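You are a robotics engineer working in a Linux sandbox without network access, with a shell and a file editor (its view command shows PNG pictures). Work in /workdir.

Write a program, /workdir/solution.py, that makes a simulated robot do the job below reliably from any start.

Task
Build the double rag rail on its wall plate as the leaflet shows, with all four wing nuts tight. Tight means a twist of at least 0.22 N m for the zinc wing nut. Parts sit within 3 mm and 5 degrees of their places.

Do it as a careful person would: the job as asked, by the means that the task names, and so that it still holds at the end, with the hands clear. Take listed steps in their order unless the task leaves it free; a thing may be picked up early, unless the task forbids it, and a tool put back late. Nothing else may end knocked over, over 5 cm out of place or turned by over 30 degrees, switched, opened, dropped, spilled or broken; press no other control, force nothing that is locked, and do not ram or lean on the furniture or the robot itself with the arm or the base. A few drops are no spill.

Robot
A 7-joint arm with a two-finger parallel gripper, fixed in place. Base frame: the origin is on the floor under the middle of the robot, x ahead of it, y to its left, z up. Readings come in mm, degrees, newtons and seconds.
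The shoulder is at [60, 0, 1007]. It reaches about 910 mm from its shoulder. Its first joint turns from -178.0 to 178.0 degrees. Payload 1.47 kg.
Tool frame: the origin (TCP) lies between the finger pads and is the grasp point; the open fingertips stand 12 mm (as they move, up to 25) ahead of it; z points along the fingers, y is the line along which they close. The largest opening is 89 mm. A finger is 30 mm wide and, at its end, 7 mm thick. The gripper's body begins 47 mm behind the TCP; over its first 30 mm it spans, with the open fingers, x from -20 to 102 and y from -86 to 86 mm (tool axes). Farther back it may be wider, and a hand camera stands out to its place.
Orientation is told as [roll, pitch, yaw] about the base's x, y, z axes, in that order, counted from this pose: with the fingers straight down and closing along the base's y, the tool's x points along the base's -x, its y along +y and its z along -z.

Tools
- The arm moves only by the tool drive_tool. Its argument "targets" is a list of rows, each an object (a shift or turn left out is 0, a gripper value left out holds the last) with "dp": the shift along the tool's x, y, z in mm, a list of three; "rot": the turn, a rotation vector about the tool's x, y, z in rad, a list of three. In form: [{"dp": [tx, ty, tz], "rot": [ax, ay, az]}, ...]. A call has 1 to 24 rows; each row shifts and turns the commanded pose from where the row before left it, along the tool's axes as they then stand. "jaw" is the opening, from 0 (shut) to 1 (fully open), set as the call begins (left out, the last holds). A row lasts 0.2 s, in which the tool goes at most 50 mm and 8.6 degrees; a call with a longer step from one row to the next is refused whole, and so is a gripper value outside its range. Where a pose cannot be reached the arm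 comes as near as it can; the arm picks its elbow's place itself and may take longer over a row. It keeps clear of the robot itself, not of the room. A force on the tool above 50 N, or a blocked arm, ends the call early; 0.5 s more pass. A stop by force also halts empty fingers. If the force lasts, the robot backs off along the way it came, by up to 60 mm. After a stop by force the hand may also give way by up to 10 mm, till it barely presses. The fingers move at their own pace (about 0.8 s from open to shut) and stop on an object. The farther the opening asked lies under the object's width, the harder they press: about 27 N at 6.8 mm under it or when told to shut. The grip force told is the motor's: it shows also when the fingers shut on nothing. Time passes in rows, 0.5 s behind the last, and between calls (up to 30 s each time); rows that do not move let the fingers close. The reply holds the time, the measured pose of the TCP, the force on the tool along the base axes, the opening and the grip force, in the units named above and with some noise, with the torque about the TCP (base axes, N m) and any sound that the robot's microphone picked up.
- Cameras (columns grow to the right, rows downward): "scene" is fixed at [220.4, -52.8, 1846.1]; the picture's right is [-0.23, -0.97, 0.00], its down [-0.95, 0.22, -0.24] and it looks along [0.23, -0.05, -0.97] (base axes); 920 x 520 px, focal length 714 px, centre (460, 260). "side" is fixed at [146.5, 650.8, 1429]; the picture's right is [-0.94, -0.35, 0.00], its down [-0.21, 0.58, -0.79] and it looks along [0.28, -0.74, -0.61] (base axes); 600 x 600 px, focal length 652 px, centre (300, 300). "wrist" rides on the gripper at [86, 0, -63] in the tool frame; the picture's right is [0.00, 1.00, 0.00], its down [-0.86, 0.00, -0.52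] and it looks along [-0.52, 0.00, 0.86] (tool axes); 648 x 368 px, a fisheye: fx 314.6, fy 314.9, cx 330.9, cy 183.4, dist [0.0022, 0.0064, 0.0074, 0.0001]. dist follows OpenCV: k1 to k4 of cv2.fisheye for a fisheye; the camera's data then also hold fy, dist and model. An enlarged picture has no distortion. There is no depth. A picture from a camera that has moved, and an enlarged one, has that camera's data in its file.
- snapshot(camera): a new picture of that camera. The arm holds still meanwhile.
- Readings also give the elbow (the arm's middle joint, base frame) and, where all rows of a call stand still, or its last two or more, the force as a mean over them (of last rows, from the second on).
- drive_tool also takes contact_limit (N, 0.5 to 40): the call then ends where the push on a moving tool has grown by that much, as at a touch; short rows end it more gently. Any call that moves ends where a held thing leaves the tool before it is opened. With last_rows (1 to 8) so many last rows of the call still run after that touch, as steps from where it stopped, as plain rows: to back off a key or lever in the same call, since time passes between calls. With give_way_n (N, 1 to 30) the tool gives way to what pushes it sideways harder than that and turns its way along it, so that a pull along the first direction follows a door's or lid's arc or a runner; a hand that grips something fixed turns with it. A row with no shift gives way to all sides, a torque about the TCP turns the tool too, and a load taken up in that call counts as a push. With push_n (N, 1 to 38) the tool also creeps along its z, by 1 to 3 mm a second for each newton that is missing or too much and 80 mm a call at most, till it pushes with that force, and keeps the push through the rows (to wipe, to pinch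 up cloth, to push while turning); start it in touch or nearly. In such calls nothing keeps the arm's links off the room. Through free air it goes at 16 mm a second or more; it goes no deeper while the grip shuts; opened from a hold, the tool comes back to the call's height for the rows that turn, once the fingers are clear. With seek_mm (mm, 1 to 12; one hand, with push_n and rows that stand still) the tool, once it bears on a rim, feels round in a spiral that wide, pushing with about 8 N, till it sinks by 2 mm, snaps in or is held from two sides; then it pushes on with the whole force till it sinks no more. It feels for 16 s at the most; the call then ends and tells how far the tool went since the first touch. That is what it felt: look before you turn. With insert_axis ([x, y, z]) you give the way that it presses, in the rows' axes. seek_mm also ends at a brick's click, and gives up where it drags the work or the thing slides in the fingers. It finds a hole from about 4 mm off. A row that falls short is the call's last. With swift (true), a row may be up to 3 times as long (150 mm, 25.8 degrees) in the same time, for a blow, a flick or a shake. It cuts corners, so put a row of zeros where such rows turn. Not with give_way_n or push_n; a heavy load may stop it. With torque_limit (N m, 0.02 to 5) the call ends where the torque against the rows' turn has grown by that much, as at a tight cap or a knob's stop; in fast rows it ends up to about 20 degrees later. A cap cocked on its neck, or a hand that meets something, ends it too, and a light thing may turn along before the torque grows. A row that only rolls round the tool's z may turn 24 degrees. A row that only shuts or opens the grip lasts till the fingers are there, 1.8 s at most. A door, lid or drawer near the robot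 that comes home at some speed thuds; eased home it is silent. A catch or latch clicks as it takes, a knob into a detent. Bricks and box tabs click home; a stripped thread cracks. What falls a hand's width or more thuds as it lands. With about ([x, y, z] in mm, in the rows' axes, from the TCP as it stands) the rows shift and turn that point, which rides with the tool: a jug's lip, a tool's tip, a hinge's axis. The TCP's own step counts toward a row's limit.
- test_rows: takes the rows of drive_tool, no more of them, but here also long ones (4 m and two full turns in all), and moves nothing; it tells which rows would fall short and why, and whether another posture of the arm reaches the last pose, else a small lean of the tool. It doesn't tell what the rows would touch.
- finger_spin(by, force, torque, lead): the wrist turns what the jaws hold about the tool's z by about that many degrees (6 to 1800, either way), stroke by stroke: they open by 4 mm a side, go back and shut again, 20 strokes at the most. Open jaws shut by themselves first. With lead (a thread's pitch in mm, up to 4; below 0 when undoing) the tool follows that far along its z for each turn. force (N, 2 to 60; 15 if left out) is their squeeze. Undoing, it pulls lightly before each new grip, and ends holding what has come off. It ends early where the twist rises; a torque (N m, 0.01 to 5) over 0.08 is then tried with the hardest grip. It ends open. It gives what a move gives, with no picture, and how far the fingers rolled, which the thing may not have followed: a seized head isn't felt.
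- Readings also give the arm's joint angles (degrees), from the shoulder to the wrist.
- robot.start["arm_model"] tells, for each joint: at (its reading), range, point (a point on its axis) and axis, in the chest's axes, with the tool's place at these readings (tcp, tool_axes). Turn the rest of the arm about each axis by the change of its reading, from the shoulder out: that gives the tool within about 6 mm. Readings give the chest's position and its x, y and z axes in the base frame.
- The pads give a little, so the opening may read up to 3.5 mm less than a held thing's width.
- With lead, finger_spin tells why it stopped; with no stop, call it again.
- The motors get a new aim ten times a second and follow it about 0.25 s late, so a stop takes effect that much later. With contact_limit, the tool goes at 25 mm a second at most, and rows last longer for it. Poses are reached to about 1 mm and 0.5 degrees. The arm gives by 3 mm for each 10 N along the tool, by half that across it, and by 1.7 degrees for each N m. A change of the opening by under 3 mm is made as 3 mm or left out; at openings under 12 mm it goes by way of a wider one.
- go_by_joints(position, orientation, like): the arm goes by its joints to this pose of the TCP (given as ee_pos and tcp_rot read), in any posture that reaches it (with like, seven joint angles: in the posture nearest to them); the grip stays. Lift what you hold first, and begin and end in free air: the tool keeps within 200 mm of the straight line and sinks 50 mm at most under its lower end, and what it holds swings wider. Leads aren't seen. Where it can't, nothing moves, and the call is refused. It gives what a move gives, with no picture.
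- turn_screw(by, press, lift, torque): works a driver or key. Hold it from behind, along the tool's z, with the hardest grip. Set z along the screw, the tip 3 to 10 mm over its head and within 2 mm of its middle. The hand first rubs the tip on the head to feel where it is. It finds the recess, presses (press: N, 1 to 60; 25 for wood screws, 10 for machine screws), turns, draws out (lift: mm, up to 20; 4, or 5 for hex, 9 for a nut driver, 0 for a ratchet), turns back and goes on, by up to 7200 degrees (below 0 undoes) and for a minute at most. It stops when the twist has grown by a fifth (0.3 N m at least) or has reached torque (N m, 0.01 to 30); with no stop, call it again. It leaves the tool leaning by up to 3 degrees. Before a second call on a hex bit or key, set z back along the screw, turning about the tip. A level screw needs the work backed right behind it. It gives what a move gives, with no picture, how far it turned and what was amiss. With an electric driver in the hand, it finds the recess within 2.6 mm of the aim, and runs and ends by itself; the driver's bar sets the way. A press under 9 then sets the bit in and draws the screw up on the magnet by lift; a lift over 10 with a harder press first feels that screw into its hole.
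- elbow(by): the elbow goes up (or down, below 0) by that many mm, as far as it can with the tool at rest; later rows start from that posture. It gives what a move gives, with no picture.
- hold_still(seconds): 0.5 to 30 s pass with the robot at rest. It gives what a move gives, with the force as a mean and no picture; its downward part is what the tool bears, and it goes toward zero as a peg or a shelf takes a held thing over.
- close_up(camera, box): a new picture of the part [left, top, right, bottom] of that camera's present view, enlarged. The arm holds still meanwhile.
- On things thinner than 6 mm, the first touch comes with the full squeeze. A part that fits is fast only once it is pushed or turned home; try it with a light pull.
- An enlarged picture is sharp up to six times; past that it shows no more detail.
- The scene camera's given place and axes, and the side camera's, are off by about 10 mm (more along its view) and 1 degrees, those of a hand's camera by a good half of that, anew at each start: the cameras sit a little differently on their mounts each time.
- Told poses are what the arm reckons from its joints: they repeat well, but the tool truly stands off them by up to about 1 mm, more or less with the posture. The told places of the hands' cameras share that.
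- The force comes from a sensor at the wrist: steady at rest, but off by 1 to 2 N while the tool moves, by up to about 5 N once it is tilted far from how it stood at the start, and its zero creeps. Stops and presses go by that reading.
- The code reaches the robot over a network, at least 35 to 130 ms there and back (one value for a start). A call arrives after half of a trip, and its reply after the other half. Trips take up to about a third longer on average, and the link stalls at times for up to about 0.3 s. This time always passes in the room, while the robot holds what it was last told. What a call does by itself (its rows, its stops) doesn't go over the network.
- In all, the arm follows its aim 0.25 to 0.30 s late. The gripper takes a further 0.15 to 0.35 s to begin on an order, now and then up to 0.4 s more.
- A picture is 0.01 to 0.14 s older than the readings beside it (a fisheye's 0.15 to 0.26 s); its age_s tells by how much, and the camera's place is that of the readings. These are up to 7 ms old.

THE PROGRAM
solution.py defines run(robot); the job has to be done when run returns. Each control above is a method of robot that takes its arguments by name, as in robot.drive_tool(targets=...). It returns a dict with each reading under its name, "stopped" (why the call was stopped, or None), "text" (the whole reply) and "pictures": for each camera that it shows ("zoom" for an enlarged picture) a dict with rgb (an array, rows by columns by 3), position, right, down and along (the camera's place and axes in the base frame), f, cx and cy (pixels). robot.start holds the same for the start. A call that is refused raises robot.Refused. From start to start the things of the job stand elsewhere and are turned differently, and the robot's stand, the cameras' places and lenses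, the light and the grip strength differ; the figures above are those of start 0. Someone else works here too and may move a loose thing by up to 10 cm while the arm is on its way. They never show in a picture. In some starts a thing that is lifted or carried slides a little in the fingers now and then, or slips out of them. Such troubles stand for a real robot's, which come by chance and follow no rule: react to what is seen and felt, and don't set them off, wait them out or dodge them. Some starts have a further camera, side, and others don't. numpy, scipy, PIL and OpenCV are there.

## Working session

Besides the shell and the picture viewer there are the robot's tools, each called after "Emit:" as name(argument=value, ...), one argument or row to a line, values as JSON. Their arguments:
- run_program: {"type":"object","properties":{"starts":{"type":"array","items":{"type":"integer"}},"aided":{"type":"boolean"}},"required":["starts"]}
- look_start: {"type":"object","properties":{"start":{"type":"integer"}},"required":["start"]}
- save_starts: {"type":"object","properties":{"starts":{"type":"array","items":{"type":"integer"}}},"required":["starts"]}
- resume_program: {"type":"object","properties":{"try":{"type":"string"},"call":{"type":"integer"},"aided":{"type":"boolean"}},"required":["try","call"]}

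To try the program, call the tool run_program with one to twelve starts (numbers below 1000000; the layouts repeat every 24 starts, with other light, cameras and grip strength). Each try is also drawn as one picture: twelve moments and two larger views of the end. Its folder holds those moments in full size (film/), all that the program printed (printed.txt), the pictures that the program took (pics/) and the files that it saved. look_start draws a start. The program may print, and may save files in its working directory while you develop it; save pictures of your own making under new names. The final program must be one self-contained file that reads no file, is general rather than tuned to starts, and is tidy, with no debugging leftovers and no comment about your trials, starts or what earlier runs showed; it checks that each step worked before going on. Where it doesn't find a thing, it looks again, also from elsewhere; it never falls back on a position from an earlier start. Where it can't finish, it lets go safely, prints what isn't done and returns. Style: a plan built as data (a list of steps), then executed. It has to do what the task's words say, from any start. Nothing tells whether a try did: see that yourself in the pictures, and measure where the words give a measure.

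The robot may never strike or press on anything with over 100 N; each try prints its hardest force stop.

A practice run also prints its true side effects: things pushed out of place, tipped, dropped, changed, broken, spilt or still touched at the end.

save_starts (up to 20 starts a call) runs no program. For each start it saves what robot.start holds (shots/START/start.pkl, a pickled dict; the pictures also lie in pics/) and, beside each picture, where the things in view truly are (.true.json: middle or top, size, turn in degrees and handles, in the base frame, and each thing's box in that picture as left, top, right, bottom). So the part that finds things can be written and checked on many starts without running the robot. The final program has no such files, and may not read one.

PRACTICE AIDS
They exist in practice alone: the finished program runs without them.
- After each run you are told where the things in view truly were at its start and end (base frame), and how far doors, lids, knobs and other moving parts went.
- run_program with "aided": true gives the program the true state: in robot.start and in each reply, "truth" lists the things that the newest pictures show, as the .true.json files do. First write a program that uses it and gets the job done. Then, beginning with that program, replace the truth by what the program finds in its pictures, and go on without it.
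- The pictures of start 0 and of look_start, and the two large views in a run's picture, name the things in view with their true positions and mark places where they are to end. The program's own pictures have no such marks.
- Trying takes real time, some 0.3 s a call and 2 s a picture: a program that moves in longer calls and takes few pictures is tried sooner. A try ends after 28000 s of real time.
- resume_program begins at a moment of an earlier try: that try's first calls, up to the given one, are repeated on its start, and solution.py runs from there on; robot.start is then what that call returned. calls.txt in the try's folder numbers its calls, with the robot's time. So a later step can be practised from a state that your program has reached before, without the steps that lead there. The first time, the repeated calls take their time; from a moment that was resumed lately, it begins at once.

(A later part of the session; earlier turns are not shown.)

Emit:
run_program(
  starts=[248,249,250,251,252,253,254,255,256,257,258,259],
)

```text
start 248: the program ran to its end; ended at 1938 s after 1314 calls; force stops 0; side effects: none; picture: runs/046_start248/film.png
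truly, at the start (base frame, mm): wall plate middle [510.0, -70.0, 791.0], turned -90.0 degrees; spacer block middle [539.0, 158.0, 759.0], turned 90.0 degrees; lower saddle middle [515.0, 202.0, 756.0], turned -90.0 degrees; upper clamp middle [613.0, 251.0, 747.0], turned -5.0 degrees; steel strap middle [378.0, 265.0, 760.0], turned -90.0 degrees; rail bar middle [398.0, -70.0, 760.0], turned -90.0 degrees; spacer block middle [515.0, -463.0, 756.0], turned -111.0 degrees; lower saddle middle [317.0, -334.0, 756.0], turned 87.0 degrees; upper clamp middle [337.0, -262.0, 756.0], turned 89.0 degrees; steel strap middle [378.0, -405.0, 760.0], turned -90.0 degrees; rail bar middle [340.0, -70.0, 760.0], turned -90.0 degrees; zinc wing nut middle [392.0, 324.0, 748.0], turned -168.0 degrees; zinc wing nut middle [286.0, 133.0, 748.0], turned 111.0 degrees; zinc wing nut middle [607.0, -12.0, 748.0], turned 111.0 degrees; zinc wing nut middle [524.0, -364.0, 757.0], turned -156.0 degrees; rail board middle [450.0, -70.0, 749.0], turned -90.0 degrees
truly, at the end (base frame, mm): wall plate middle [510.0, -70.0, 791.0], turned -90.0 degrees; spacer block middle [511.0, 41.0, 780.0], turned 90.0 degrees; lower saddle middle [510.0, -180.0, 797.0], turned -90.0 degrees; upper clamp middle [510.0, -180.0, 812.0], turned -91.0 degrees; steel strap middle [510.0, -180.0, 822.0], turned -90.0 degrees; rail bar middle [490.0, -70.0, 805.0], turned -90.0 degrees; spacer block middle [511.0, -181.0, 780.0], turned -90.0 degrees; lower saddle middle [511.0, 40.0, 797.0], turned 90.0 degrees; upper clamp middle [511.0, 40.0, 812.0], turned 90.0 degrees; steel strap middle [511.0, 39.0, 822.0], turned -90.0 degrees; rail bar middle [530.0, -70.0, 805.0], turned -90.0 degrees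; zinc wing nut middle [467.0, -180.0, 834.0], turned -9.0 degrees; zinc wing nut middle [553.0, -180.0, 834.0], turned -9.0 degrees; zinc wing nut middle [467.0, 40.0, 834.0], turned 14.0 degrees; zinc wing nut middle [553.0, 40.0, 834.0], turned -165.0 degrees; rag rail leaflet middle [745.0, -66.0, 873.0], turned -90.0 degrees
Could not lay in the near rail bar: the rail bar is not where it was.
Could not screw on the far right wing nut: the fingers met something beside the wing nut.
The rag rail is built, and all four wing nuts are tight.

start 249: the program ran to its end; ended at 2006 s after 1373 calls; force stops 0; side effects: none; picture: runs/046_start249/film.png
truly, at the start (base frame, mm): wall plate middle [410.0, 382.0, 791.0], turned -45.0 degrees; spacer block middle [265.0, 534.0, 759.0], turned -45.0 degrees; lower saddle middle [117.0, 404.0, 756.0], turned 145.0 degrees; upper clamp middle [147.0, 661.0, 755.0], turned -156.0 degrees; steel strap middle [80.0, 525.0, 760.0], turned -45.0 degrees; rail bar middle [331.0, 303.0, 760.0], turned -45.0 degrees; spacer block middle [713.0, 158.0, 759.0], turned 38.0 degrees; lower saddle middle [492.0, 182.0, 756.0], turned 134.0 degrees; upper clamp middle [606.0, 193.0, 756.0], turned -45.0 degrees; steel strap middle [554.0, 52.0, 760.0], turned -45.0 degrees; rail bar middle [290.0, 262.0, 760.0], turned -45.0 degrees; zinc wing nut middle [14.0, 545.0, 748.0], turned 129.0 degrees; zinc wing nut middle [78.0, 592.0, 748.0], turned 25.0 degrees; zinc wing nut middle [634.0, 68.0, 748.0], turned -162.0 degrees; zinc wing nut middle [537.0, 124.0, 757.0], turned -172.0 degrees; rail board middle [368.0, 339.0, 749.0], turned -45.0 degrees
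truly, at the end (base frame, mm): wall plate middle [409.0, 383.0, 791.0], turned -45.0 degrees; spacer block middle [488.0, 306.0, 780.0], turned -45.0 degrees; lower saddle middle [487.0, 305.0, 797.0], turned 135.0 degrees; upper clamp middle [488.0, 305.0, 812.0], turned 135.0 degrees; steel strap middle [488.0, 306.0, 822.0], turned -45.0 degrees; rail bar middle [424.0, 397.0, 805.0], turned -45.0 degrees; spacer block middle [333.0, 461.0, 780.0], turned 135.0 degrees; lower saddle middle [333.0, 461.0, 797.0], turned 135.0 degrees; upper clamp middle [333.0, 461.0, 812.0], turned -45.0 degrees; steel strap middle [333.0, 461.0, 822.0], turned -45.0 degrees; rail bar middle [395.0, 369.0, 805.0], turned 135.0 degrees; zinc wing nut middle [517.0, 336.0, 834.0], turned 45.0 degrees; zinc wing nut middle [362.0, 492.0, 834.0], turned 55.0 degrees; zinc wing nut middle [457.0, 275.0, 834.0], turned -111.0 degrees; zinc wing nut middle [301.0, 431.0, 834.0], turned 69.0 degrees; rag rail leaflet middle [552.0, 565.0, 873.0], turned -48.0 degrees
Could not lay in the near rail bar: the rail bar slipped out of the fingers.
Could not put on the right upper clamp: the fingers missed the upper clamp.
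Could not screw on the near left wing nut: the wing nut slipped out of the fingers.
The rag rail is built, and all four wing nuts are tight.

start 250: the program ran to its end; ended at 2105 s after 1397 calls; force stops 0; side effects: none; picture: runs/046_start250/film.png
truly, at the start (base frame, mm): wall plate middle [465.0, 396.0, 791.0], turned 138.0 degrees; spacer block middle [167.0, 630.0, 759.0], turned -141.0 degrees; lower saddle middle [287.0, 683.0, 756.0], turned 13.0 degrees; upper clamp middle [146.0, 487.0, 756.0], turned -35.0 degrees; steel strap middle [113.0, 555.0, 760.0], turned -45.0 degrees; rail bar middle [269.0, 250.0, 751.0], turned 134.0 degrees; spacer block middle [740.0, 142.0, 753.0], turned 166.0 degrees; lower saddle middle [593.0, 264.0, 756.0], turned -45.0 degrees; upper clamp middle [606.0, 214.0, 756.0], turned 136.0 degrees; steel strap middle [584.0, 79.0, 760.0], turned -45.0 degrees; rail bar middle [321.0, 290.0, 760.0], turned -45.0 degrees; zinc wing nut middle [357.0, 343.0, 757.0], turned -17.0 degrees; zinc wing nut middle [50.0, 566.0, 748.0], turned -147.0 degrees; zinc wing nut middle [404.0, 304.0, 757.0], turned -7.0 degrees; zinc wing nut middle [500.0, 51.0, 750.0], turned 132.0 degrees; rail board middle [399.0, 367.0, 749.0], turned -45.0 degrees
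truly, at the end (base frame, mm): wall plate middle [465.0, 396.0, 791.0], turned 137.0 degrees; spacer block middle [385.0, 471.0, 780.0], turned 137.0 degrees; lower saddle middle [546.0, 321.0, 797.0], turned -43.0 degrees; upper clamp middle [547.0, 321.0, 812.0], turned -43.0 degrees; steel strap middle [546.0, 322.0, 822.0], turned -43.0 degrees; rail bar middle [452.0, 382.0, 805.0], turned -43.0 degrees; spacer block middle [547.0, 322.0, 780.0], turned -43.0 degrees; lower saddle middle [384.0, 471.0, 797.0], turned 137.0 degrees; upper clamp middle [385.0, 470.0, 812.0], turned 137.0 degrees; steel strap middle [386.0, 471.0, 822.0], turned -43.0 degrees; rail bar middle [479.0, 411.0, 805.0], turned 137.0 degrees; zinc wing nut middle [355.0, 439.0, 834.0], turned 64.0 degrees; zinc wing nut middle [575.0, 353.0, 834.0], turned 41.0 degrees; zinc wing nut middle [414.0, 502.0, 834.0], turned 24.0 degrees; zinc wing nut middle [517.0, 290.0, 834.0], turned 46.0 degrees; rail board middle [400.0, 367.0, 749.0], turned -45.0 degrees
Could not put on the left lower saddle: the lower saddle is not where it was.
Could not screw on the near left wing nut: the fingers missed the wing nut.
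Could not screw on the near left wing nut: the wing nut turned in the fingers.
The rag rail is built, and all four wing nuts are tight.

start 251: the program ran to its end; ended at 2056 s after 1317 calls; force stops 0; side effects: none; picture: runs/046_start251/film.png
truly, at the start (base frame, mm): wall plate middle [556.0, 303.0, 791.0], turned -45.0 degrees; spacer block middle [425.0, 441.0, 759.0], turned -50.0 degrees; lower saddle middle [419.0, 529.0, 756.0], turned -36.0 degrees; upper clamp middle [352.0, 639.0, 753.0], turned 104.0 degrees; steel strap middle [227.0, 450.0, 760.0], turned -45.0 degrees; rail bar middle [441.0, 260.0, 760.0], turned 136.0 degrees; spacer block middle [739.0, 75.0, 759.0], turned -45.0 degrees; lower saddle middle [584.0, 54.0, 756.0], turned -14.0 degrees; upper clamp middle [695.0, 142.0, 756.0], turned -17.0 degrees; steel strap middle [697.0, -28.0, 760.0], turned -45.0 degrees; rail bar middle [435.0, 184.0, 760.0], turned -45.0 degrees; zinc wing nut middle [149.0, 401.0, 748.0], turned -72.0 degrees; zinc wing nut middle [256.0, 324.0, 756.0], turned 81.0 degrees; zinc wing nut middle [834.0, 163.0, 748.0], turned 118.0 degrees; zinc wing nut middle [490.0, 63.0, 748.0], turned 45.0 degrees; rail board middle [513.0, 261.0, 749.0], turned -45.0 degrees
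truly, at the end (base frame, mm): wall plate middle [555.0, 302.0, 791.0], turned -46.0 degrees; spacer block middle [632.0, 223.0, 780.0], turned -46.0 degrees; lower saddle middle [478.0, 382.0, 797.0], turned -46.0 degrees; upper clamp middle [632.0, 223.0, 812.0], turned 134.0 degrees; steel strap middle [632.0, 223.0, 822.0], turned -46.0 degrees; rail bar middle [570.0, 316.0, 805.0], turned 134.0 degrees; spacer block middle [480.0, 381.0, 780.0], turned -46.0 degrees; lower saddle middle [632.0, 223.0, 797.0], turned -46.0 degrees; upper clamp middle [480.0, 381.0, 812.0], turned -46.0 degrees; steel strap middle [480.0, 381.0, 822.0], turned -46.0 degrees; rail bar middle [541.0, 288.0, 805.0], turned -46.0 degrees; zinc wing nut middle [510.0, 411.0, 834.0], turned 51.0 degrees; zinc wing nut middle [448.0, 351.0, 834.0], turned 51.0 degrees; zinc wing nut middle [600.0, 193.0, 834.0], turned 27.0 degrees; zinc wing nut middle [662.0, 252.0, 834.0], turned -144.0 degrees; rail board middle [513.0, 261.0, 749.0], turned -46.0 degrees
Could not screw on the near left wing nut: the wing nut turned in the fingers.
The rag rail is built, and all four wing nuts are tight.

start 252: the program ran to its end; ended at 1851 s after 1229 calls; force stops 0; side effects: none; picture: runs/046_start252/film.png
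truly, at the start (base frame, mm): wall plate middle [545.0, 230.0, 791.0], turned -45.0 degrees; spacer block middle [401.0, 383.0, 759.0], turned -45.0 degrees; lower saddle middle [280.0, 296.0, 756.0], turned 39.0 degrees; upper clamp middle [360.0, 509.0, 756.0], turned -26.0 degrees; steel strap middle [215.0, 375.0, 760.0], turned -45.0 degrees; rail bar middle [466.0, 151.0, 760.0], turned -45.0 degrees; spacer block middle [824.0, -7.0, 759.0], turned 47.0 degrees; lower saddle middle [721.0, 118.0, 756.0], turned -25.0 degrees; upper clamp middle [740.0, 41.0, 756.0], turned -45.0 degrees; steel strap middle [687.0, -101.0, 760.0], turned -45.0 degrees; rail bar middle [424.0, 110.0, 760.0], turned -45.0 degrees; zinc wing nut middle [206.0, 446.0, 748.0], turned 60.0 degrees; zinc wing nut middle [270.0, 508.0, 748.0], turned -169.0 degrees; zinc wing nut middle [663.0, -11.0, 757.0], turned -75.0 degrees; zinc wing nut middle [581.0, -115.0, 748.0], turned 6.0 degrees
truly, at the end (base frame, mm): wall plate middle [543.0, 230.0, 791.0], turned -46.0 degrees; spacer block middle [467.0, 309.0, 780.0], turned -46.0 degrees; lower saddle middle [621.0, 151.0, 797.0], turned -46.0 degrees; upper clamp middle [467.0, 308.0, 812.0], turned -46.0 degrees; steel strap middle [621.0, 151.0, 822.0], turned -46.0 degrees; rail bar middle [557.0, 244.0, 805.0], turned -46.0 degrees; spacer block middle [620.0, 152.0, 780.0], turned 134.0 degrees; lower saddle middle [467.0, 308.0, 797.0], turned -46.0 degrees; upper clamp middle [621.0, 151.0, 812.0], turned -46.0 degrees; steel strap middle [467.0, 309.0, 822.0], turned -46.0 degrees; rail bar middle [529.0, 216.0, 805.0], turned -46.0 degrees; zinc wing nut middle [590.0, 121.0, 834.0], turned 17.0 degrees; zinc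 wing nut middle [497.0, 338.0, 834.0], turned 45.0 degrees; zinc wing nut middle [436.0, 278.0, 834.0], turned -133.0 degrees; zinc wing nut middle [651.0, 181.0, 834.0], turned -156.0 degrees; rail board middle [503.0, 188.0, 749.0], turned -45.0 degrees
The rag rail is built, and all four wing nuts are tight.

start 253: the program ran to its end; ended at 1960 s after 1311 calls; force stops 0; side effects: none; picture: runs/046_start253/film.png
truly, at the start (base frame, mm): wall plate middle [510.0, -70.0, 791.0], turned -90.0 degrees; spacer block middle [515.0, 140.0, 759.0], turned -90.0 degrees; lower saddle middle [437.0, 214.0, 756.0], turned 78.0 degrees; upper clamp middle [301.0, 171.0, 756.0], turned 131.0 degrees; steel strap middle [378.0, 265.0, 760.0], turned -90.0 degrees; rail bar middle [291.0, -45.0, 756.0], turned 84.0 degrees; spacer block middle [549.0, -450.0, 758.0], turned 75.0 degrees; lower saddle middle [515.0, -280.0, 756.0], turned -90.0 degrees; upper clamp middle [515.0, -342.0, 756.0], turned -90.0 degrees; steel strap middle [378.0, -405.0, 760.0], turned -90.0 degrees; rail bar middle [340.0, -70.0, 760.0], turned -90.0 degrees; zinc wing nut middle [602.0, 171.0, 748.0], turned -104.0 degrees; zinc wing nut middle [411.0, 16.0, 757.0], turned 58.0 degrees; zinc wing nut middle [335.0, -363.0, 757.0], turned -167.0 degrees; zinc wing nut middle [357.0, -460.0, 748.0], turned 169.0 degrees; rail board middle [450.0, -70.0, 749.0], turned -90.0 degrees
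truly, at the end (base frame, mm): wall plate middle [507.0, -70.0, 791.0], turned -91.0 degrees; spacer block middle [509.0, 41.0, 780.0], turned -91.0 degrees; lower saddle middle [506.0, -180.0, 797.0], turned 89.0 degrees; upper clamp middle [509.0, 39.0, 812.0], turned 90.0 degrees; steel strap middle [507.0, -181.0, 822.0], turned -90.0 degrees; rail bar middle [487.0, -70.0, 805.0], turned 89.0 degrees; spacer block middle [506.0, -180.0, 780.0], turned 90.0 degrees; lower saddle middle [509.0, 40.0, 797.0], turned -91.0 degrees; upper clamp middle [506.0, -181.0, 812.0], turned -91.0 degrees; steel strap middle [509.0, 39.0, 822.0], turned -91.0 degrees; rail bar middle [527.0, -71.0, 805.0], turned -91.0 degrees; zinc wing nut middle [463.0, -179.0, 834.0], turned -20.0 degrees; zinc wing nut middle [551.0, 40.0, 834.0], turned 9.0 degrees; zinc wing nut middle [465.0, 41.0, 834.0], turned -148.0 degrees; zinc wing nut middle [549.0, -180.0, 834.0], turned 164.0 degrees; rail board middle [450.0, -70.0, 749.0], turned -90.0 degrees
The rag rail is built, and all four wing nuts are tight.

start 254: the program ran to its end; ended at 1693 s after 1195 calls; force stops 0; side effects: none; picture: runs/046_start254/film.png
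truly, at the start (base frame, mm): wall plate middle [445.0, 344.0, 791.0], turned -47.0 degrees; spacer block middle [244.0, 647.0, 759.0], turned -37.0 degrees; lower saddle middle [313.0, 621.0, 755.0], turned -26.0 degrees; upper clamp middle [151.0, 605.0, 753.0], turned -137.0 degrees; steel strap middle [119.0, 497.0, 760.0], turned -47.0 degrees; rail bar middle [364.0, 267.0, 760.0], turned -47.0 degrees; spacer block middle [692.0, 40.0, 757.0], turned -139.0 degrees; lower saddle middle [600.0, 174.0, 756.0], turned 131.0 degrees; upper clamp middle [636.0, 150.0, 756.0], turned -47.0 degrees; steel strap middle [580.0, 10.0, 760.0], turned -47.0 degrees; rail bar middle [322.0, 227.0, 760.0], turned -47.0 degrees; zinc wing nut middle [151.0, 404.0, 757.0], turned 75.0 degrees; zinc wing nut middle [115.0, 375.0, 748.0], turned -38.0 degrees; zinc wing nut middle [447.0, 103.0, 757.0], turned 120.0 degrees; zinc wing nut middle [433.0, 63.0, 757.0], turned 151.0 degrees; rail board middle [402.0, 303.0, 749.0], turned -47.0 degrees
truly, at the end (base frame, mm): wall plate middle [443.0, 343.0, 791.0], turned -47.0 degrees; spacer block middle [519.0, 262.0, 780.0], turned -47.0 degrees; lower saddle middle [518.0, 263.0, 797.0], turned -47.0 degrees; upper clamp middle [519.0, 262.0, 812.0], turned 133.0 degrees; steel strap middle [368.0, 424.0, 822.0], turned -47.0 degrees; rail bar middle [458.0, 357.0, 805.0], turned -47.0 degrees; spacer block middle [369.0, 423.0, 780.0], turned -47.0 degrees; lower saddle middle [368.0, 424.0, 797.0], turned 133.0 degrees; upper clamp middle [368.0, 424.0, 812.0], turned -47.0 degrees; steel strap middle [519.0, 262.0, 822.0], turned -47.0 degrees; rail bar middle [429.0, 330.0, 805.0], turned -47.0 degrees; zinc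 wing nut middle [399.0, 452.0, 834.0], turned 63.0 degrees; zinc wing nut middle [550.0, 292.0, 834.0], turned 40.0 degrees; zinc wing nut middle [487.0, 233.0, 834.0], turned 36.0 degrees; zinc wing nut middle [337.0, 394.0, 834.0], turned 66.0 degrees; rail board middle [402.0, 303.0, 749.0], turned -47.0 degrees
Could not screw on the near left wing nut: the fingers missed the wing nut.
The rag rail is built, and all four wing nuts are tight.

start 255: the program ran to its end; ended at 2561 s after 1601 calls; force stops 0; side effects: none; picture: runs/046_start255/film.png
truly, at the start (base frame, mm): wall plate middle [552.0, 240.0, 791.0], turned -45.0 degrees; spacer block middle [404.0, 373.0, 759.0], turned -56.0 degrees; lower saddle middle [400.0, 472.0, 756.0], turned -25.0 degrees; upper clamp middle [351.0, 554.0, 756.0], turned -52.0 degrees; steel strap middle [221.0, 384.0, 760.0], turned -45.0 degrees; rail bar middle [472.0, 161.0, 760.0], turned -45.0 degrees; spacer block middle [853.0, -16.0, 756.0], turned -22.0 degrees; lower saddle middle [636.0, -30.0, 756.0], turned -138.0 degrees; upper clamp middle [749.0, 22.0, 756.0], turned -180.0 degrees; steel strap middle [695.0, -90.0, 760.0], turned -45.0 degrees; rail bar middle [431.0, 120.0, 760.0], turned -45.0 degrees; zinc wing nut middle [258.0, 488.0, 748.0], turned 32.0 degrees; zinc wing nut middle [224.0, 308.0, 757.0], turned 52.0 degrees; zinc wing nut middle [457.0, 29.0, 748.0], turned -28.0 degrees; zinc wing nut middle [588.0, -111.0, 748.0], turned -121.0 degrees
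truly, at the end (base frame, mm): wall plate middle [551.0, 240.0, 791.0], turned -45.0 degrees; spacer block middle [474.0, 318.0, 780.0], turned -45.0 degrees; lower saddle middle [474.0, 318.0, 797.0], turned -45.0 degrees; upper clamp middle [474.0, 318.0, 812.0], turned -45.0 degrees; steel strap middle [629.0, 162.0, 822.0], turned -45.0 degrees; rail bar middle [538.0, 225.0, 805.0], turned -45.0 degrees; spacer block middle [629.0, 162.0, 780.0], turned -45.0 degrees; lower saddle middle [629.0, 162.0, 797.0], turned -45.0 degrees; upper clamp middle [629.0, 162.0, 812.0], turned -46.0 degrees; steel strap middle [475.0, 318.0, 822.0], turned -45.0 degrees; rail bar middle [565.0, 255.0, 805.0], turned -45.0 degrees; zinc wing nut middle [659.0, 192.0, 834.0], turned 30.0 degrees; zinc wing nut middle [443.0, 287.0, 834.0], turned 46.0 degrees; zinc wing nut middle [504.0, 348.0, 834.0], turned 32.0 degrees; zinc wing nut middle [598.0, 131.0, 834.0], turned 21.0 degrees; rail board middle [510.0, 198.0, 749.0], turned -45.0 degrees
Could not put on the right upper clamp: the upper clamp slipped out of the fingers.
Could not screw on the near right wing nut: the wing nut slipped out of the fingers.
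Could not screw on the near right wing nut: the wing nut slipped out of the fingers.
Could not screw on the near right wing nut: the arm did not get through: stopped in row 16: the held thing left the tool; the commanded pose is now the measured one.
Could not screw on the far right wing nut: the wing nut turned in the fingers.
The rag rail is built, and all four wing nuts are tight.

start 256: the program ran to its end; ended at 1809 s after 1277 calls; force stops 0; side effects: none; picture: runs/046_start256/film.png
truly, at the start (base frame, mm): wall plate middle [411.0, 363.0, 791.0], turned -46.0 degrees; spacer block middle [268.0, 517.0, 759.0], turned -46.0 degrees; lower saddle middle [283.0, 605.0, 756.0], turned -48.0 degrees; upper clamp middle [195.0, 681.0, 756.0], turned 104.0 degrees; steel strap middle [83.0, 511.0, 760.0], turned -46.0 degrees; rail bar middle [321.0, 293.0, 760.0], turned -47.0 degrees; spacer block middle [666.0, 159.0, 759.0], turned -49.0 degrees; lower saddle middle [562.0, 216.0, 756.0], turned -46.0 degrees; upper clamp middle [605.0, 172.0, 756.0], turned -46.0 degrees; steel strap middle [551.0, 31.0, 760.0], turned -46.0 degrees; rail bar middle [290.0, 244.0, 760.0], turned -46.0 degrees; zinc wing nut middle [-11.0, 487.0, 748.0], turned -37.0 degrees; zinc wing nut middle [100.0, 472.0, 757.0], turned -148.0 degrees; zinc wing nut middle [472.0, 114.0, 757.0], turned 29.0 degrees; zinc wing nut middle [459.0, 51.0, 757.0], turned -70.0 degrees; rail board middle [369.0, 321.0, 749.0], turned -46.0 degrees
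truly, at the end (base frame, mm): wall plate middle [409.0, 362.0, 791.0], turned -46.0 degrees; spacer block middle [485.0, 283.0, 780.0], turned -46.0 degrees; lower saddle middle [486.0, 283.0, 797.0], turned -46.0 degrees; upper clamp middle [486.0, 283.0, 812.0], turned 133.0 degrees; steel strap middle [486.0, 283.0, 822.0], turned -47.0 degrees; rail bar middle [424.0, 376.0, 805.0], turned -46.0 degrees; spacer block middle [334.0, 441.0, 780.0], turned -46.0 degrees; lower saddle middle [334.0, 441.0, 797.0], turned -46.0 degrees; upper clamp middle [334.0, 442.0, 812.0], turned -46.0 degrees; steel strap middle [334.0, 441.0, 822.0], turned -46.0 degrees; rail bar middle [395.0, 348.0, 805.0], turned -46.0 degrees; zinc wing nut middle [516.0, 312.0, 834.0], turned -138.0 degrees; zinc wing nut middle [454.0, 253.0, 834.0], turned 40.0 degrees; zinc wing nut middle [302.0, 412.0, 834.0], turned -115.0 degrees; zinc wing nut middle [364.0, 471.0, 834.0], turned -115.0 degrees; rail board middle [369.0, 321.0, 749.0], turned -46.0 degrees
Could not screw on the near right wing nut: the wing nut has rolled.
Could not screw on the near right wing nut: the wing nut slipped out of the fingers.
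Could not screw on the far right wing nut: the arm did not get through: stopped in row 11: the held thing left the tool; the commanded pose is now the measured one.
The rag rail is built, and all four wing nuts are tight.

start 257: the program ran to its end; ended at 1762 s after 1266 calls; force stops 0; side effects: none; picture: runs/046_start257/film.png
truly, at the start (base frame, mm): wall plate middle [534.0, -150.0, 791.0], turned 93.0 degrees; spacer block middle [515.0, 61.0, 759.0], turned -91.0 degrees; lower saddle middle [516.0, 123.0, 756.0], turned -91.0 degrees; upper clamp middle [599.0, 219.0, 756.0], turned 37.0 degrees; steel strap middle [380.0, 188.0, 760.0], turned -91.0 degrees; rail bar middle [395.0, -147.0, 760.0], turned -91.0 degrees; spacer block middle [568.0, -528.0, 759.0], turned -11.0 degrees; lower saddle middle [510.0, -359.0, 756.0], turned -91.0 degrees; upper clamp middle [352.0, -413.0, 756.0], turned -104.0 degrees; steel strap middle [371.0, -482.0, 760.0], turned -91.0 degrees; rail bar middle [347.0, -211.0, 760.0], turned 84.0 degrees; zinc wing nut middle [364.0, 103.0, 757.0], turned 124.0 degrees; zinc wing nut middle [290.0, -47.0, 748.0], turned -88.0 degrees; zinc wing nut middle [399.0, -543.0, 748.0], turned 109.0 degrees; zinc wing nut middle [409.0, -330.0, 757.0], turned -121.0 degrees; rail board middle [447.0, -148.0, 749.0], turned -91.0 degrees
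truly, at the end (base frame, mm): wall plate middle [536.0, -150.0, 791.0], turned 93.0 degrees; spacer block middle [542.0, -260.0, 780.0], turned -87.0 degrees; lower saddle middle [541.0, -261.0, 797.0], turned -87.0 degrees; upper clamp middle [530.0, -40.0, 812.0], turned 93.0 degrees; steel strap middle [531.0, -40.0, 822.0], turned -87.0 degrees; rail bar middle [516.0, -151.0, 805.0], turned -87.0 degrees; spacer block middle [530.0, -40.0, 780.0], turned 93.0 degrees; lower saddle middle [530.0, -41.0, 797.0], turned -87.0 degrees; upper clamp middle [540.0, -260.0, 812.0], turned -87.0 degrees; steel strap middle [541.0, -260.0, 822.0], turned -87.0 degrees; rail bar middle [555.0, -149.0, 805.0], turned 93.0 degrees; zinc wing nut middle [573.0, -38.0, 834.0], turned 5.0 degrees; zinc wing nut middle [498.0, -262.0, 834.0], turned 152.0 degrees; zinc wing nut middle [584.0, -258.0, 834.0], turned 164.0 degrees; zinc wing nut middle [487.0, -42.0, 834.0], turned -173.0 degrees; rag rail leaflet middle [774.0, -135.0, 873.0], turned -87.0 degrees
The rag rail is built, and all four wing nuts are tight.

start 258: the program ran to its end; ended at 1638 s after 1157 calls; force stops 0; side effects: none; picture: runs/046_start258/film.png
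truly, at the start (base frame, mm): wall plate middle [456.0, -194.0, 791.0], turned -93.0 degrees; spacer block middle [480.0, 56.0, 759.0], turned -91.0 degrees; lower saddle middle [482.0, 117.0, 756.0], turned -91.0 degrees; upper clamp middle [472.0, 192.0, 756.0], turned 52.0 degrees; steel strap middle [347.0, 184.0, 760.0], turned -91.0 degrees; rail bar middle [358.0, -152.0, 760.0], turned -91.0 degrees; spacer block middle [502.0, -533.0, 759.0], turned -60.0 degrees; lower saddle middle [460.0, -383.0, 756.0], turned -88.0 degrees; upper clamp middle [468.0, -426.0, 756.0], turned -91.0 degrees; steel strap middle [330.0, -486.0, 760.0], turned -91.0 degrees; rail bar middle [297.0, -119.0, 760.0], turned -93.0 degrees; zinc wing nut middle [259.0, 103.0, 748.0], turned 84.0 degrees; zinc wing nut middle [479.0, 0.0, 757.0], turned -3.0 degrees; zinc wing nut middle [240.0, -331.0, 748.0], turned 96.0 degrees; zinc wing nut middle [249.0, -423.0, 750.0], turned 61.0 degrees; rail board middle [410.0, -153.0, 749.0], turned -91.0 degrees
truly, at the end (base frame, mm): wall plate middle [454.0, -192.0, 791.0], turned -94.0 degrees; spacer block middle [447.0, -302.0, 780.0], turned -94.0 degrees; lower saddle middle [447.0, -302.0, 797.0], turned -94.0 degrees; upper clamp middle [447.0, -302.0, 812.0], turned 87.0 degrees; steel strap middle [447.0, -302.0, 822.0], turned -93.0 degrees; rail bar middle [434.0, -191.0, 805.0], turned -94.0 degrees; spacer block middle [461.0, -83.0, 780.0], turned -94.0 degrees; lower saddle middle [461.0, -82.0, 797.0], turned -94.0 degrees; upper clamp middle [461.0, -82.0, 812.0], turned -93.0 degrees; steel strap middle [461.0, -82.0, 822.0], turned -94.0 degrees; rail bar middle [474.0, -193.0, 805.0], turned -94.0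 degrees; zinc wing nut middle [489.0, -304.0, 834.0], turned -30.0 degrees; zinc wing nut middle [504.0, -85.0, 834.0], turned -1.0 degrees; zinc wing nut middle [404.0, -299.0, 834.0], turned 150.0 degrees; zinc wing nut middle [418.0, -79.0, 834.0], turned 83.0 degrees; rail board middle [410.0, -153.0, 749.0], turned -91.0 degrees
The rag rail is built, and all four wing nuts are tight.

start 259: the program ran to its end; ended at 2179 s after 1452 calls; force stops 0; side effects: none; picture: runs/046_start259/film.png
truly, at the start (base frame, mm): wall plate middle [516.0, 276.0, 791.0], turned -45.0 degrees; spacer block middle [384.0, 524.0, 759.0], turned 106.0 degrees; lower saddle middle [279.0, 582.0, 755.0], turned 49.0 degrees; upper clamp middle [262.0, 375.0, 756.0], turned 81.0 degrees; steel strap middle [186.0, 419.0, 760.0], turned -45.0 degrees; rail bar middle [437.0, 197.0, 760.0], turned -45.0 degrees; spacer block middle [846.0, 49.0, 757.0], turned 37.0 degrees; lower saddle middle [701.0, 161.0, 756.0], turned 142.0 degrees; upper clamp middle [712.0, 87.0, 756.0], turned -45.0 degrees; steel strap middle [660.0, -54.0, 760.0], turned -45.0 degrees; rail bar middle [396.0, 156.0, 760.0], turned -45.0 degrees; zinc wing nut middle [374.0, 112.0, 748.0], turned -104.0 degrees; zinc wing nut middle [185.0, 334.0, 757.0], turned -19.0 degrees; zinc wing nut middle [644.0, 16.0, 757.0], turned -35.0 degrees; zinc wing nut middle [733.0, 52.0, 757.0], turned 24.0 degrees; rail board middle [474.0, 233.0, 749.0], turned -45.0 degrees
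truly, at the end (base frame, mm): wall plate middle [487.0, 265.0, 791.0], turned -40.0 degrees; spacer block middle [572.0, 194.0, 780.0], turned 140.0 degrees; lower saddle middle [573.0, 194.0, 797.0], turned -40.0 degrees; upper clamp middle [572.0, 195.0, 812.0], turned 140.0 degrees; steel strap middle [572.0, 195.0, 822.0], turned -40.0 degrees; rail bar middle [475.0, 250.0, 805.0], turned -40.0 degrees; spacer block middle [403.0, 337.0, 780.0], turned 140.0 degrees; lower saddle middle [403.0, 337.0, 797.0], turned 140.0 degrees; upper clamp middle [403.0, 336.0, 812.0], turned -40.0 degrees; steel strap middle [404.0, 337.0, 822.0], turned -40.0 degrees; rail bar middle [501.0, 281.0, 805.0], turned -40.0 degrees; zinc wing nut middle [599.0, 227.0, 834.0], turned 28.0 degrees; zinc wing nut middle [375.0, 303.0, 834.0], turned -121.0 degrees; zinc wing nut middle [544.0, 161.0, 834.0], turned -151.0 degrees; zinc wing nut middle [431.0, 369.0, 834.0], turned -125.0 degrees; rail board middle [471.0, 227.0, 749.0], turned -44.0 degrees
Could not screw on the far left wing nut: the fingers missed the wing nut.
Could not screw on the near right wing nut: the wing nut is not where it was.
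Could not screw on the far right wing nut: the wing nut is not where it was.
Could not screw on the far right wing nut: the fingers missed the wing nut.
The rag rail is built, and all four wing nuts are tight.
```

```bash
cd /workdir; ls tmp | head -80; ls runs/046_start259; echo; cat runs/046_start259/printed.txt; echo; head -5 runs/046_start259/calls.txt; ls runs/046_start259/film; ls runs/046_start259/pics | wc -l
```

```text
a.png
b.png
c.png
clut.py
ctx.sh
d.png
e.py
e041.txt
e045.txt
ed.py
ed1.py
ed2.py
ed3.py
ed4.py
ends041.png
ends045.png
far.py
final_a.py
final_v1.py
final_v2.py
fing.py
g1.py
g2.py
geo.py
gs.py
ik.py
lg.sh
lib.py
lint.py
m0.png
m1.png
m2.png
m3.png
mc.py
meas.py
mont.py
mos.pkl
o0.txt
o1.txt
p1.py
p2.py
p3.py
p4.py
sheet.py
sum.sh
t0.py
t1.py
t10.py
t11.py
t12.py
t13.py
t14.py
t15.py
t16.py
t2.py
t3.py
t4.py
t5.py
t6.py
t7.py
t8.py
t9.py
t_b2.py
t_b3.py
t_b4.py
t_board.py
t_cal.py
t_i.py
t_m.py
t_m2.py
t_m3.py
t_nut.py
t_nutm.py
t_s.py
truth.py
v1.py
v2.py
calls.txt
film
film.png
pics
printed.txt
solution.py

Could not screw on the far left wing nut: the fingers missed the wing nut.
Could not screw on the near right wing nut: the wing nut is not where it was.
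Could not screw on the far right wing nut: the wing nut is not where it was.
Could not screw on the far right wing nut: the fingers missed the wing nut.
The rag rail is built, and all four wing nuts are tight.

1 0.1 s test_rows
2 5.2 s drive_tool
3 6.2 s hold_still
4 6.3 s close_up
5 10.4 s test_rows
00_0s.png
01_46s.png
02_124s.png
03_207s.png
04_324s.png
05_496s.png
06_760s.png
07_939s.png
08_1157s.png
09_1428s.png
10_1954s.png
11_2179s.png
430
```

View /workdir/runs/046_start259/film.png

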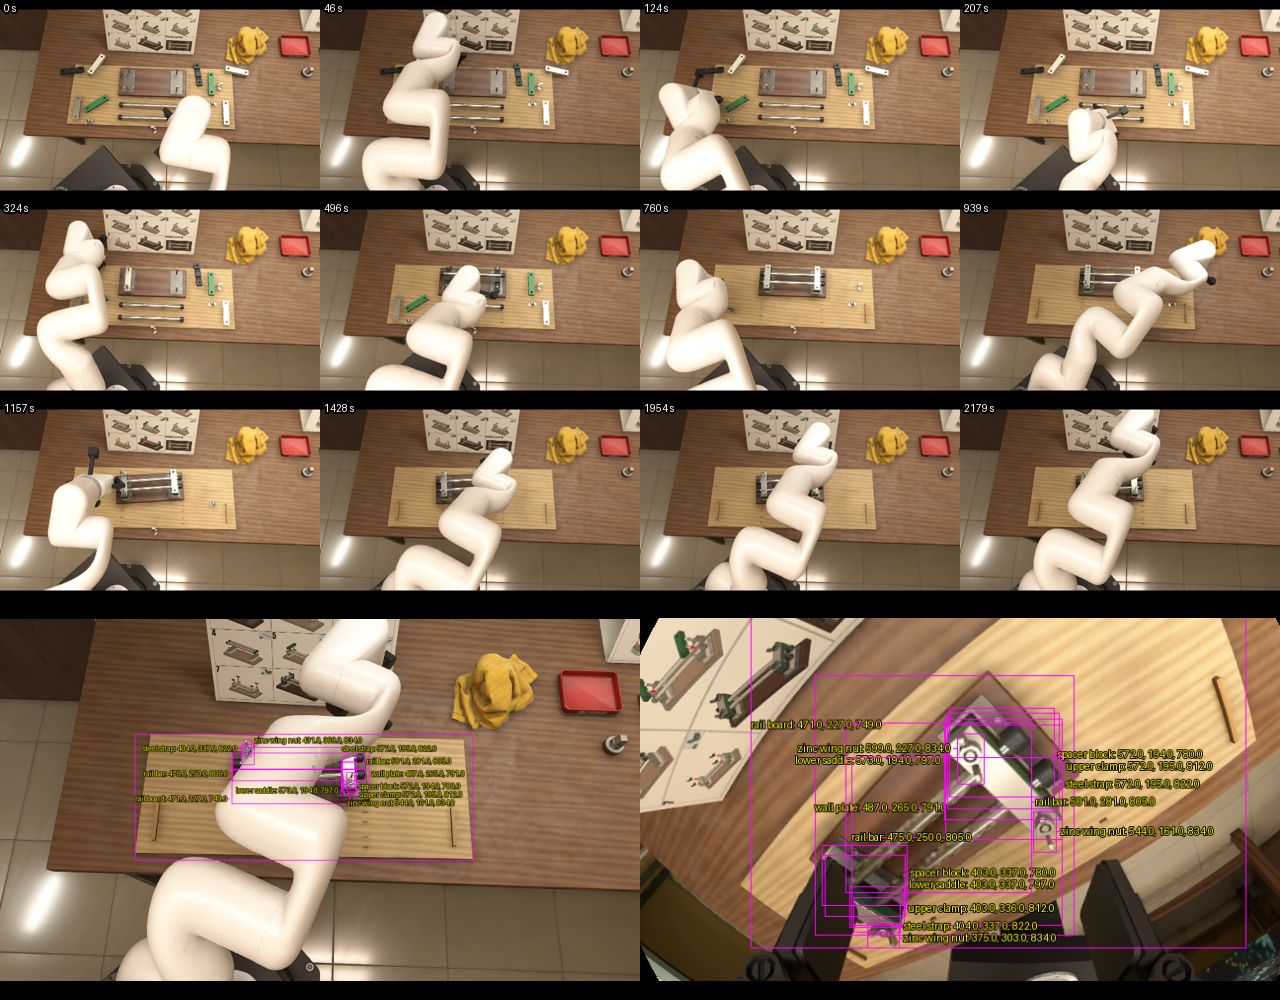

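```bash
cd /workdir; awk '$2>=740 && $2<=1200' runs/046_start259/calls.txt | awk '{printf "%s:%s:%s  ", $1,$2,$4} END{print ""}' | fold -w 220; ls runs/046_start259/pics | head -20; ls runs/046_start259/pics | grep -c png
```

```text
568:741.6:drive_tool  569:743.0:drive_tool  570:744.9:drive_tool  571:746.1:drive_tool  572:746.2:test_rows  573:748.6:drive_tool  574:749.7:hold_still  575:749.8:close_up  576:749.9:test_rows  577:752.8:drive_tool  578:
753.9:hold_still  579:754.0:close_up  580:760.4:test_rows  581:761.7:drive_tool  582:762.9:drive_tool  583:764.0:hold_still  584:764.1:close_up  585:765.0:drive_tool  586:766.0:hold_still  587:770.9:drive_tool  588:772.3
:drive_tool  589:774.6:drive_tool  590:776.2:drive_tool  591:777.2:hold_still  592:777.3:close_up  593:779.8:drive_tool  594:780.9:hold_still  595:781.0:close_up  596:781.6:close_up  597:782.7:drive_tool  598:783.6:drive
_tool  599:784.7:hold_still  600:785.5:drive_tool  601:786.6:hold_still  602:788.8:drive_tool  603:790.2:drive_tool  604:796.3:drive_tool  605:797.3:drive_tool  606:798.4:drive_tool  607:799.6:drive_tool  608:800.9:drive
_tool  609:801.7:drive_tool  610:803.0:drive_tool  611:804.0:hold_still  612:804.1:close_up  613:804.3:close_up  614:807.3:drive_tool  615:808.1:drive_tool  616:809.2:hold_still  617:811.7:drive_tool  618:813.9:drive_too
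l  619:816.5:drive_tool  620:817.8:drive_tool  621:820.2:drive_tool  622:821.7:drive_tool  623:823.9:drive_tool  624:825.4:drive_tool  625:827.8:drive_tool  626:829.2:drive_tool  627:832.3:drive_tool  628:833.9:drive_too
l  629:836.4:drive_tool  630:838.4:drive_tool  631:841.1:drive_tool  632:842.5:drive_tool  633:845.1:drive_tool  634:846.6:drive_tool  635:849.2:drive_tool  636:850.8:drive_tool  637:853.3:drive_tool  638:854.8:drive_too
l  639:857.0:drive_tool  640:858.4:drive_tool  641:860.9:drive_tool  642:862.5:drive_tool  643:865.4:drive_tool  644:866.6:drive_tool  645:869.2:drive_tool  646:870.6:drive_tool  647:873.7:drive_tool  648:875.1:drive_too
l  649:877.5:drive_tool  650:879.6:drive_tool  651:881.8:drive_tool  652:883.2:drive_tool  653:885.7:drive_tool  654:887.9:drive_tool  655:891.6:drive_tool  656:893.0:drive_tool  657:895.5:drive_tool  658:897.5:drive_too
l  659:901.3:drive_tool  660:902.8:drive_tool  661:905.2:drive_tool  662:906.7:drive_tool  663:908.0:drive_tool  664:909.0:drive_tool  665:910.1:drive_tool  666:911.1:drive_tool  667:912.2:drive_tool  668:913.2:drive_too
l  669:914.2:drive_tool  670:915.3:drive_tool  671:916.3:drive_tool  672:917.4:hold_still  673:918.5:drive_tool  674:919.5:hold_still  675:920.6:drive_tool  676:921.8:hold_still  677:922.8:drive_tool  678:923.9:hold_stil
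l  679:925.3:drive_tool  680:926.4:drive_tool  681:927.2:drive_tool  682:928.3:hold_still  683:928.4:close_up  684:928.5:close_up  685:931.0:test_rows  686:932.4:drive_tool  687:936.6:drive_tool  688:937.7:hold_still  68
9:937.8:close_up  690:939.5:drive_tool  691:940.6:hold_still  692:941.4:drive_tool  693:942.5:hold_still  694:947.1:drive_tool  695:948.6:drive_tool  696:950.8:drive_tool  697:952.3:drive_tool  698:953.3:hold_still  699:
953.4:close_up  700:954.2:test_rows  701:959.7:drive_tool  702:960.5:drive_tool  703:961.6:hold_still  704:962.4:drive_tool  705:963.5:hold_still  706:966.9:drive_tool  707:968.6:drive_tool  708:970.0:drive_tool  709:970
.1:test_rows  710:974.8:drive_tool  711:975.9:hold_still  712:976.0:close_up  713:976.1:test_rows  714:978.9:drive_tool  715:980.0:hold_still  716:980.1:close_up  717:984.4:test_rows  718:985.8:drive_tool  719:988.5:driv
e_tool  720:989.6:hold_still  721:989.6:close_up  722:990.5:drive_tool  723:991.6:hold_still  724:996.4:drive_tool  725:997.7:drive_tool  726:1000.1:drive_tool  727:1001.6:drive_tool  728:1002.6:hold_still  729:1002.8:cl
ose_up  730:1006.9:drive_tool  731:1008.0:hold_still  732:1008.1:close_up  733:1008.4:close_up  734:1009.5:drive_tool  735:1010.4:drive_tool  736:1011.5:hold_still  737:1013.8:drive_tool  738:1015.0:drive_tool  739:1021.
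0:drive_tool  740:1022.2:drive_tool  741:1023.3:drive_tool  742:1024.7:drive_tool  743:1026.0:drive_tool  744:1027.0:drive_tool  745:1028.3:drive_tool  746:1029.3:hold_still  747:1029.4:close_up  748:1029.6:close_up  749
:1032.5:drive_tool  750:1033.4:drive_tool  751:1034.5:hold_still  752:1036.9:drive_tool  753:1038.9:drive_tool  754:1041.6:drive_tool  755:1043.0:drive_tool  756:1045.5:drive_tool  757:1047.1:drive_tool  758:1049.7:drive
_tool  759:1051.2:drive_tool  760:1053.6:drive_tool  761:1055.3:drive_tool  762:1057.9:drive_tool  763:1059.8:drive_tool  764:1062.2:drive_tool  765:1063.7:drive_tool  766:1066.3:drive_tool  767:1068.2:drive_tool  768:10
70.6:drive_tool  769:1072.3:drive_tool  770:1074.9:drive_tool  771:1076.8:drive_tool  772:1079.4:drive_tool  773:1080.8:drive_tool  774:1083.9:drive_tool  775:1085.7:drive_tool  776:1088.2:drive_tool  777:1089.8:drive_to
ol  778:1092.5:drive_tool  779:1094.3:drive_tool  780:1096.8:drive_tool  781:1098.8:drive_tool  782:1102.6:drive_tool  783:1104.3:drive_tool  784:1106.7:drive_tool  785:1108.2:drive_tool  786:1110.0:drive_tool  787:1111.
0:drive_tool  788:1112.1:drive_tool  789:1113.1:drive_tool  790:1114.3:drive_tool  791:1115.4:drive_tool  792:1116.5:drive_tool  793:1117.6:drive_tool  794:1118.7:drive_tool  795:1119.7:drive_tool  796:1120.8:drive_tool 
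 797:1121.8:drive_tool  798:1122.8:drive_tool  799:1123.9:drive_tool  800:1124.9:drive_tool  801:1126.0:drive_tool  802:1127.0:drive_tool  803:1128.0:drive_tool  804:1129.1:drive_tool  805:1130.1:drive_tool  806:1131.2:d
rive_tool  807:1132.2:drive_tool  808:1133.3:drive_tool  809:1134.3:drive_tool  810:1135.4:drive_tool  811:1136.4:drive_tool  812:1137.5:drive_tool  813:1138.5:drive_tool  814:1139.5:drive_tool  815:1140.6:drive_tool  81
6:1142.5:drive_tool  817:1145.0:drive_tool  818:1146.5:drive_tool  819:1147.6:hold_still  820:1148.4:drive_tool  821:1150.2:drive_tool  822:1150.3:test_rows  823:1153.2:drive_tool  824:1154.3:hold_still  825:1154.3:close
_up  826:1154.4:test_rows  827:1156.7:drive_tool  828:1157.8:hold_still  829:1157.8:close_up  830:1157.9:test_rows  831:1160.0:drive_tool  832:1161.0:hold_still  833:1161.1:close_up  834:1161.2:test_rows  835:1163.3:driv
e_tool  836:1164.3:hold_still  837:1164.4:close_up  838:1166.5:test_rows  839:1169.7:drive_tool  840:1170.8:hold_still  841:1170.9:close_up  842:1171.0:test_rows  843:1172.9:drive_tool  844:1174.0:hold_still  845:1174.0:
close_up  846:1174.2:test_rows  847:1176.2:drive_tool  848:1177.3:hold_still  849:1177.4:close_up  850:1181.8:drive_tool  851:1183.3:drive_tool  852:1184.3:hold_still  853:1184.4:close_up  854:1184.6:close_up  855:1186.6
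:drive_tool  856:1187.4:drive_tool  857:1188.5:hold_still  858:1190.9:drive_tool  859:1193.0:drive_tool  860:1195.7:drive_tool  861:1196.9:drive_tool  862:1199.4:drive_tool  
000_scene.json
000_scene.png
000_side.json
000_side.png
000_wrist.json
000_wrist.png
005_zoom.json
005_zoom.png
010_zoom.json
010_zoom.png
015_zoom.json
015_zoom.png
019_zoom.json
019_zoom.png
024_zoom.json
024_zoom.png
029_zoom.json
029_zoom.png
034_zoom.json
034_zoom.png
215
```

```bash
cd /workdir; cat mkd.sh mkf.sh mkr.sh; ls -la src; cat tmp/meas.py; cat tmp/mont.py; cat tmp/lg.sh
```

```text
#!/bin/bash
cd /workdir; ./mk.sh $(cd src; ls [1-8][0-9]_*.py) dev_log.py "$@"
#!/bin/bash
cd /workdir/src; cat [1-8][0-9]_*.py | grep -v '^ *LOG(' > ../solution.py; cd ..; python3 tmp/lint.py solution.py
#!/bin/bash
# mkr.sh RUN TAG files...
cd /workdir; python3 - "$1" "$2" <<'P'
import sys,zlib,base64,pickle,glob
d=glob.glob(f'runs/{sys.argv[1]}*')[0]
b=open(f'{d}/state_{sys.argv[2]}.pkl','rb').read(); print(d,'call',pickle.loads(b)['calls'])
open('src/dev_state.py','w').write('import zlib\nSTATE = pickle.loads(zlib.decompress(base64.b64decode(%r)))\n'%base64.b64encode(zlib.compress(b)).decode())
P
shift; shift; ./mkd.sh dev_state.py "$@"
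total 264
drwxr-xr-x  2 agent agent  4096 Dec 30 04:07 .
drwxr-xr-x 15 agent agent  4096 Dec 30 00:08 ..
-rw-r--r--  1 agent agent  2201 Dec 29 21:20 10_math.py
-rw-r--r--  1 agent agent  5068 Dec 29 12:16 20_shape.py
-rw-r--r--  1 agent agent  5090 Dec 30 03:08 25_parts.py
-rw-r--r--  1 agent agent  9148 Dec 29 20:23 30_fit.py
-rw-r--r--  1 agent agent  8355 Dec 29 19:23 40_arm.py
-rw-r--r--  1 agent agent  3199 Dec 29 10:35 45_eye.py
-rw-r--r--  1 agent agent 10358 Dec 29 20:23 50_map.py
-rw-r--r--  1 agent agent  8704 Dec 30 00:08 60_scene.py
-rw-r--r--  1 agent agent  4252 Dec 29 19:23 70_work.py
-rw-r--r--  1 agent agent  9340 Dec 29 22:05 72_find.py
-rw-r--r--  1 agent agent  9973 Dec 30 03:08 75_grasp.py
-rw-r--r--  1 agent agent 14242 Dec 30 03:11 77_handle.py
-rw-r--r--  1 agent agent  8985 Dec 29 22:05 80_build.py
-rw-r--r--  1 agent agent  8710 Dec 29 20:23 85_nut.py
-rw-r--r--  1 agent agent  2144 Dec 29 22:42 88_plan.py
-rw-r--r--  1 agent agent  2873 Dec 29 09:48 base0.py
-rw-r--r--  1 agent agent  1780 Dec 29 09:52 cam0.py
-rw-r--r--  1 agent agent   452 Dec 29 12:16 d_full.py
-rw-r--r--  1 agent agent   267 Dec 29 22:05 d_off.py
-rw-r--r--  1 agent agent   276 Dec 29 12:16 d_res.py
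-rw-r--r--  1 agent agent    21 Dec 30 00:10 d_rng.py
-rw-r--r--  1 agent agent  3116 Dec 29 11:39 dev_log.py
-rw-r--r--  1 agent agent   747 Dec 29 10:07 dev_rec.py
-rw-r--r--  1 agent agent 17960 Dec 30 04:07 dev_state.py
-rw-r--r--  1 agent agent   622 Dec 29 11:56 dev_util.py
-rw-r--r--  1 agent agent  1339 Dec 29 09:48 e1.py
-rw-r--r--  1 agent agent  2005 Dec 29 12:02 e10.py
-rw-r--r--  1 agent agent  1261 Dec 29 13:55 e11.py
-rw-r--r--  1 agent agent  1595 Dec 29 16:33 e12.py
-rw-r--r--  1 agent agent   708 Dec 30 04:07 e13.py
-rw-r--r--  1 agent agent  1612 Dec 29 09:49 e2.py
-rw-r--r--  1 agent agent  1297 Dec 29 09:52 e3.py
-rw-r--r--  1 agent agent  2250 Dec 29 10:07 e4.py
-rw-r--r--  1 agent agent  1061 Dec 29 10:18 e5.py
-rw-r--r--  1 agent agent  1407 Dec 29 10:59 e6.py
-rw-r--r--  1 agent agent   236 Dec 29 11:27 e7.py
-rw-r--r--  1 agent agent  1256 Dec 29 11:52 e8.py
-rw-r--r--  1 agent agent  1412 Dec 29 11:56 e9.py
import numpy as np, sys
# start: plate (x,y,yaw); then blocks/bars/nuts as x,y,z,yaw, in the order told
D=open(sys.argv[1]).read().strip().split('\n')
for line in D:
    name,rest=line.split(':'); rows=[[float(v) for v in r.split()] for r in rest.split(';')]
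    px,py,pyaw=rows[0]; a=np.radians(pyaw); R=np.array([[np.cos(a),np.sin(a)],[-np.sin(a),np.cos(a)]])
    worst=0; wa=0; seen=set()
    for x,y,z,*yaw in rows[1:]:
        l=R@[x-px,y-py]
        goal={805:(0,20),834:(110,43)}.get(int(z),(110,0)); g=np.copysign(goal,l)+0.0
        seen.add((z,*g)); worst=max(worst,np.linalg.norm(l-g))
        if yaw: wa=max(wa,abs((yaw[0]-pyaw+90)%180-90))
    print(name,'places filled',len(seen),'worst mm',round(worst,1),'worst deg',wa)
import sys,glob,cv2,numpy as np
d=glob.glob(f'/workdir/runs/{int(sys.argv[1]):03d}_*'+(sys.argv[2] if sys.argv[2]!='-' else ''))[0]
ims=[]
for n in sys.argv[3:]:
    f=glob.glob(f'{d}/L{int(n):03d}_*')[0]; im=cv2.imread(f); cv2.putText(im,f.split('/')[-1][:-4],(5,25),0,0.8,(0,255,255),2); ims.append(im)
W=1800; rows=[]; cur=[]
for im in ims:
    if sum(i.shape[1] for i in cur)+im.shape[1]>W and cur: rows.append(cur); cur=[]
    cur.append(im)
rows.append(cur); W=max(sum(i.shape[1] for i in r) for r in rows)
out=np.vstack([np.pad(np.hstack(r),((0,0),(0,W-sum(i.shape[1] for i in r)),(0,0))) for r in rows])
s=min(1,1500/out.shape[1],1300/out.shape[0]); cv2.imwrite('/workdir/tmp/a.png',cv2.resize(out,None,fx=s,fy=s,interpolation=cv2.INTER_AREA))
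#!/bin/bash
# lg.sh RUNDIR from to [pattern]
sed 's/| ft_torque[^|]*//; s/| grip_force[^|]*//; s/; the commanded pose.*//; s/ 0.00 \[0. 0. 0.\] \[0. 0. 0.\]//; s/  */ /g; s/the force on the tool changed by as much as was asked/F/; s/drive_tool//; s/contact_//g; s/np.float64//' /workdir/runs/$1/log.txt | grep -v -E ' stroke |checkpoint' | awk -v a=$2 -v b=$3 '$1+0==$1 && $1+0>0 {n=$1} n>=a && n<=b' | grep -E "${4:-.}" | cut -c1-${5:-160}
```

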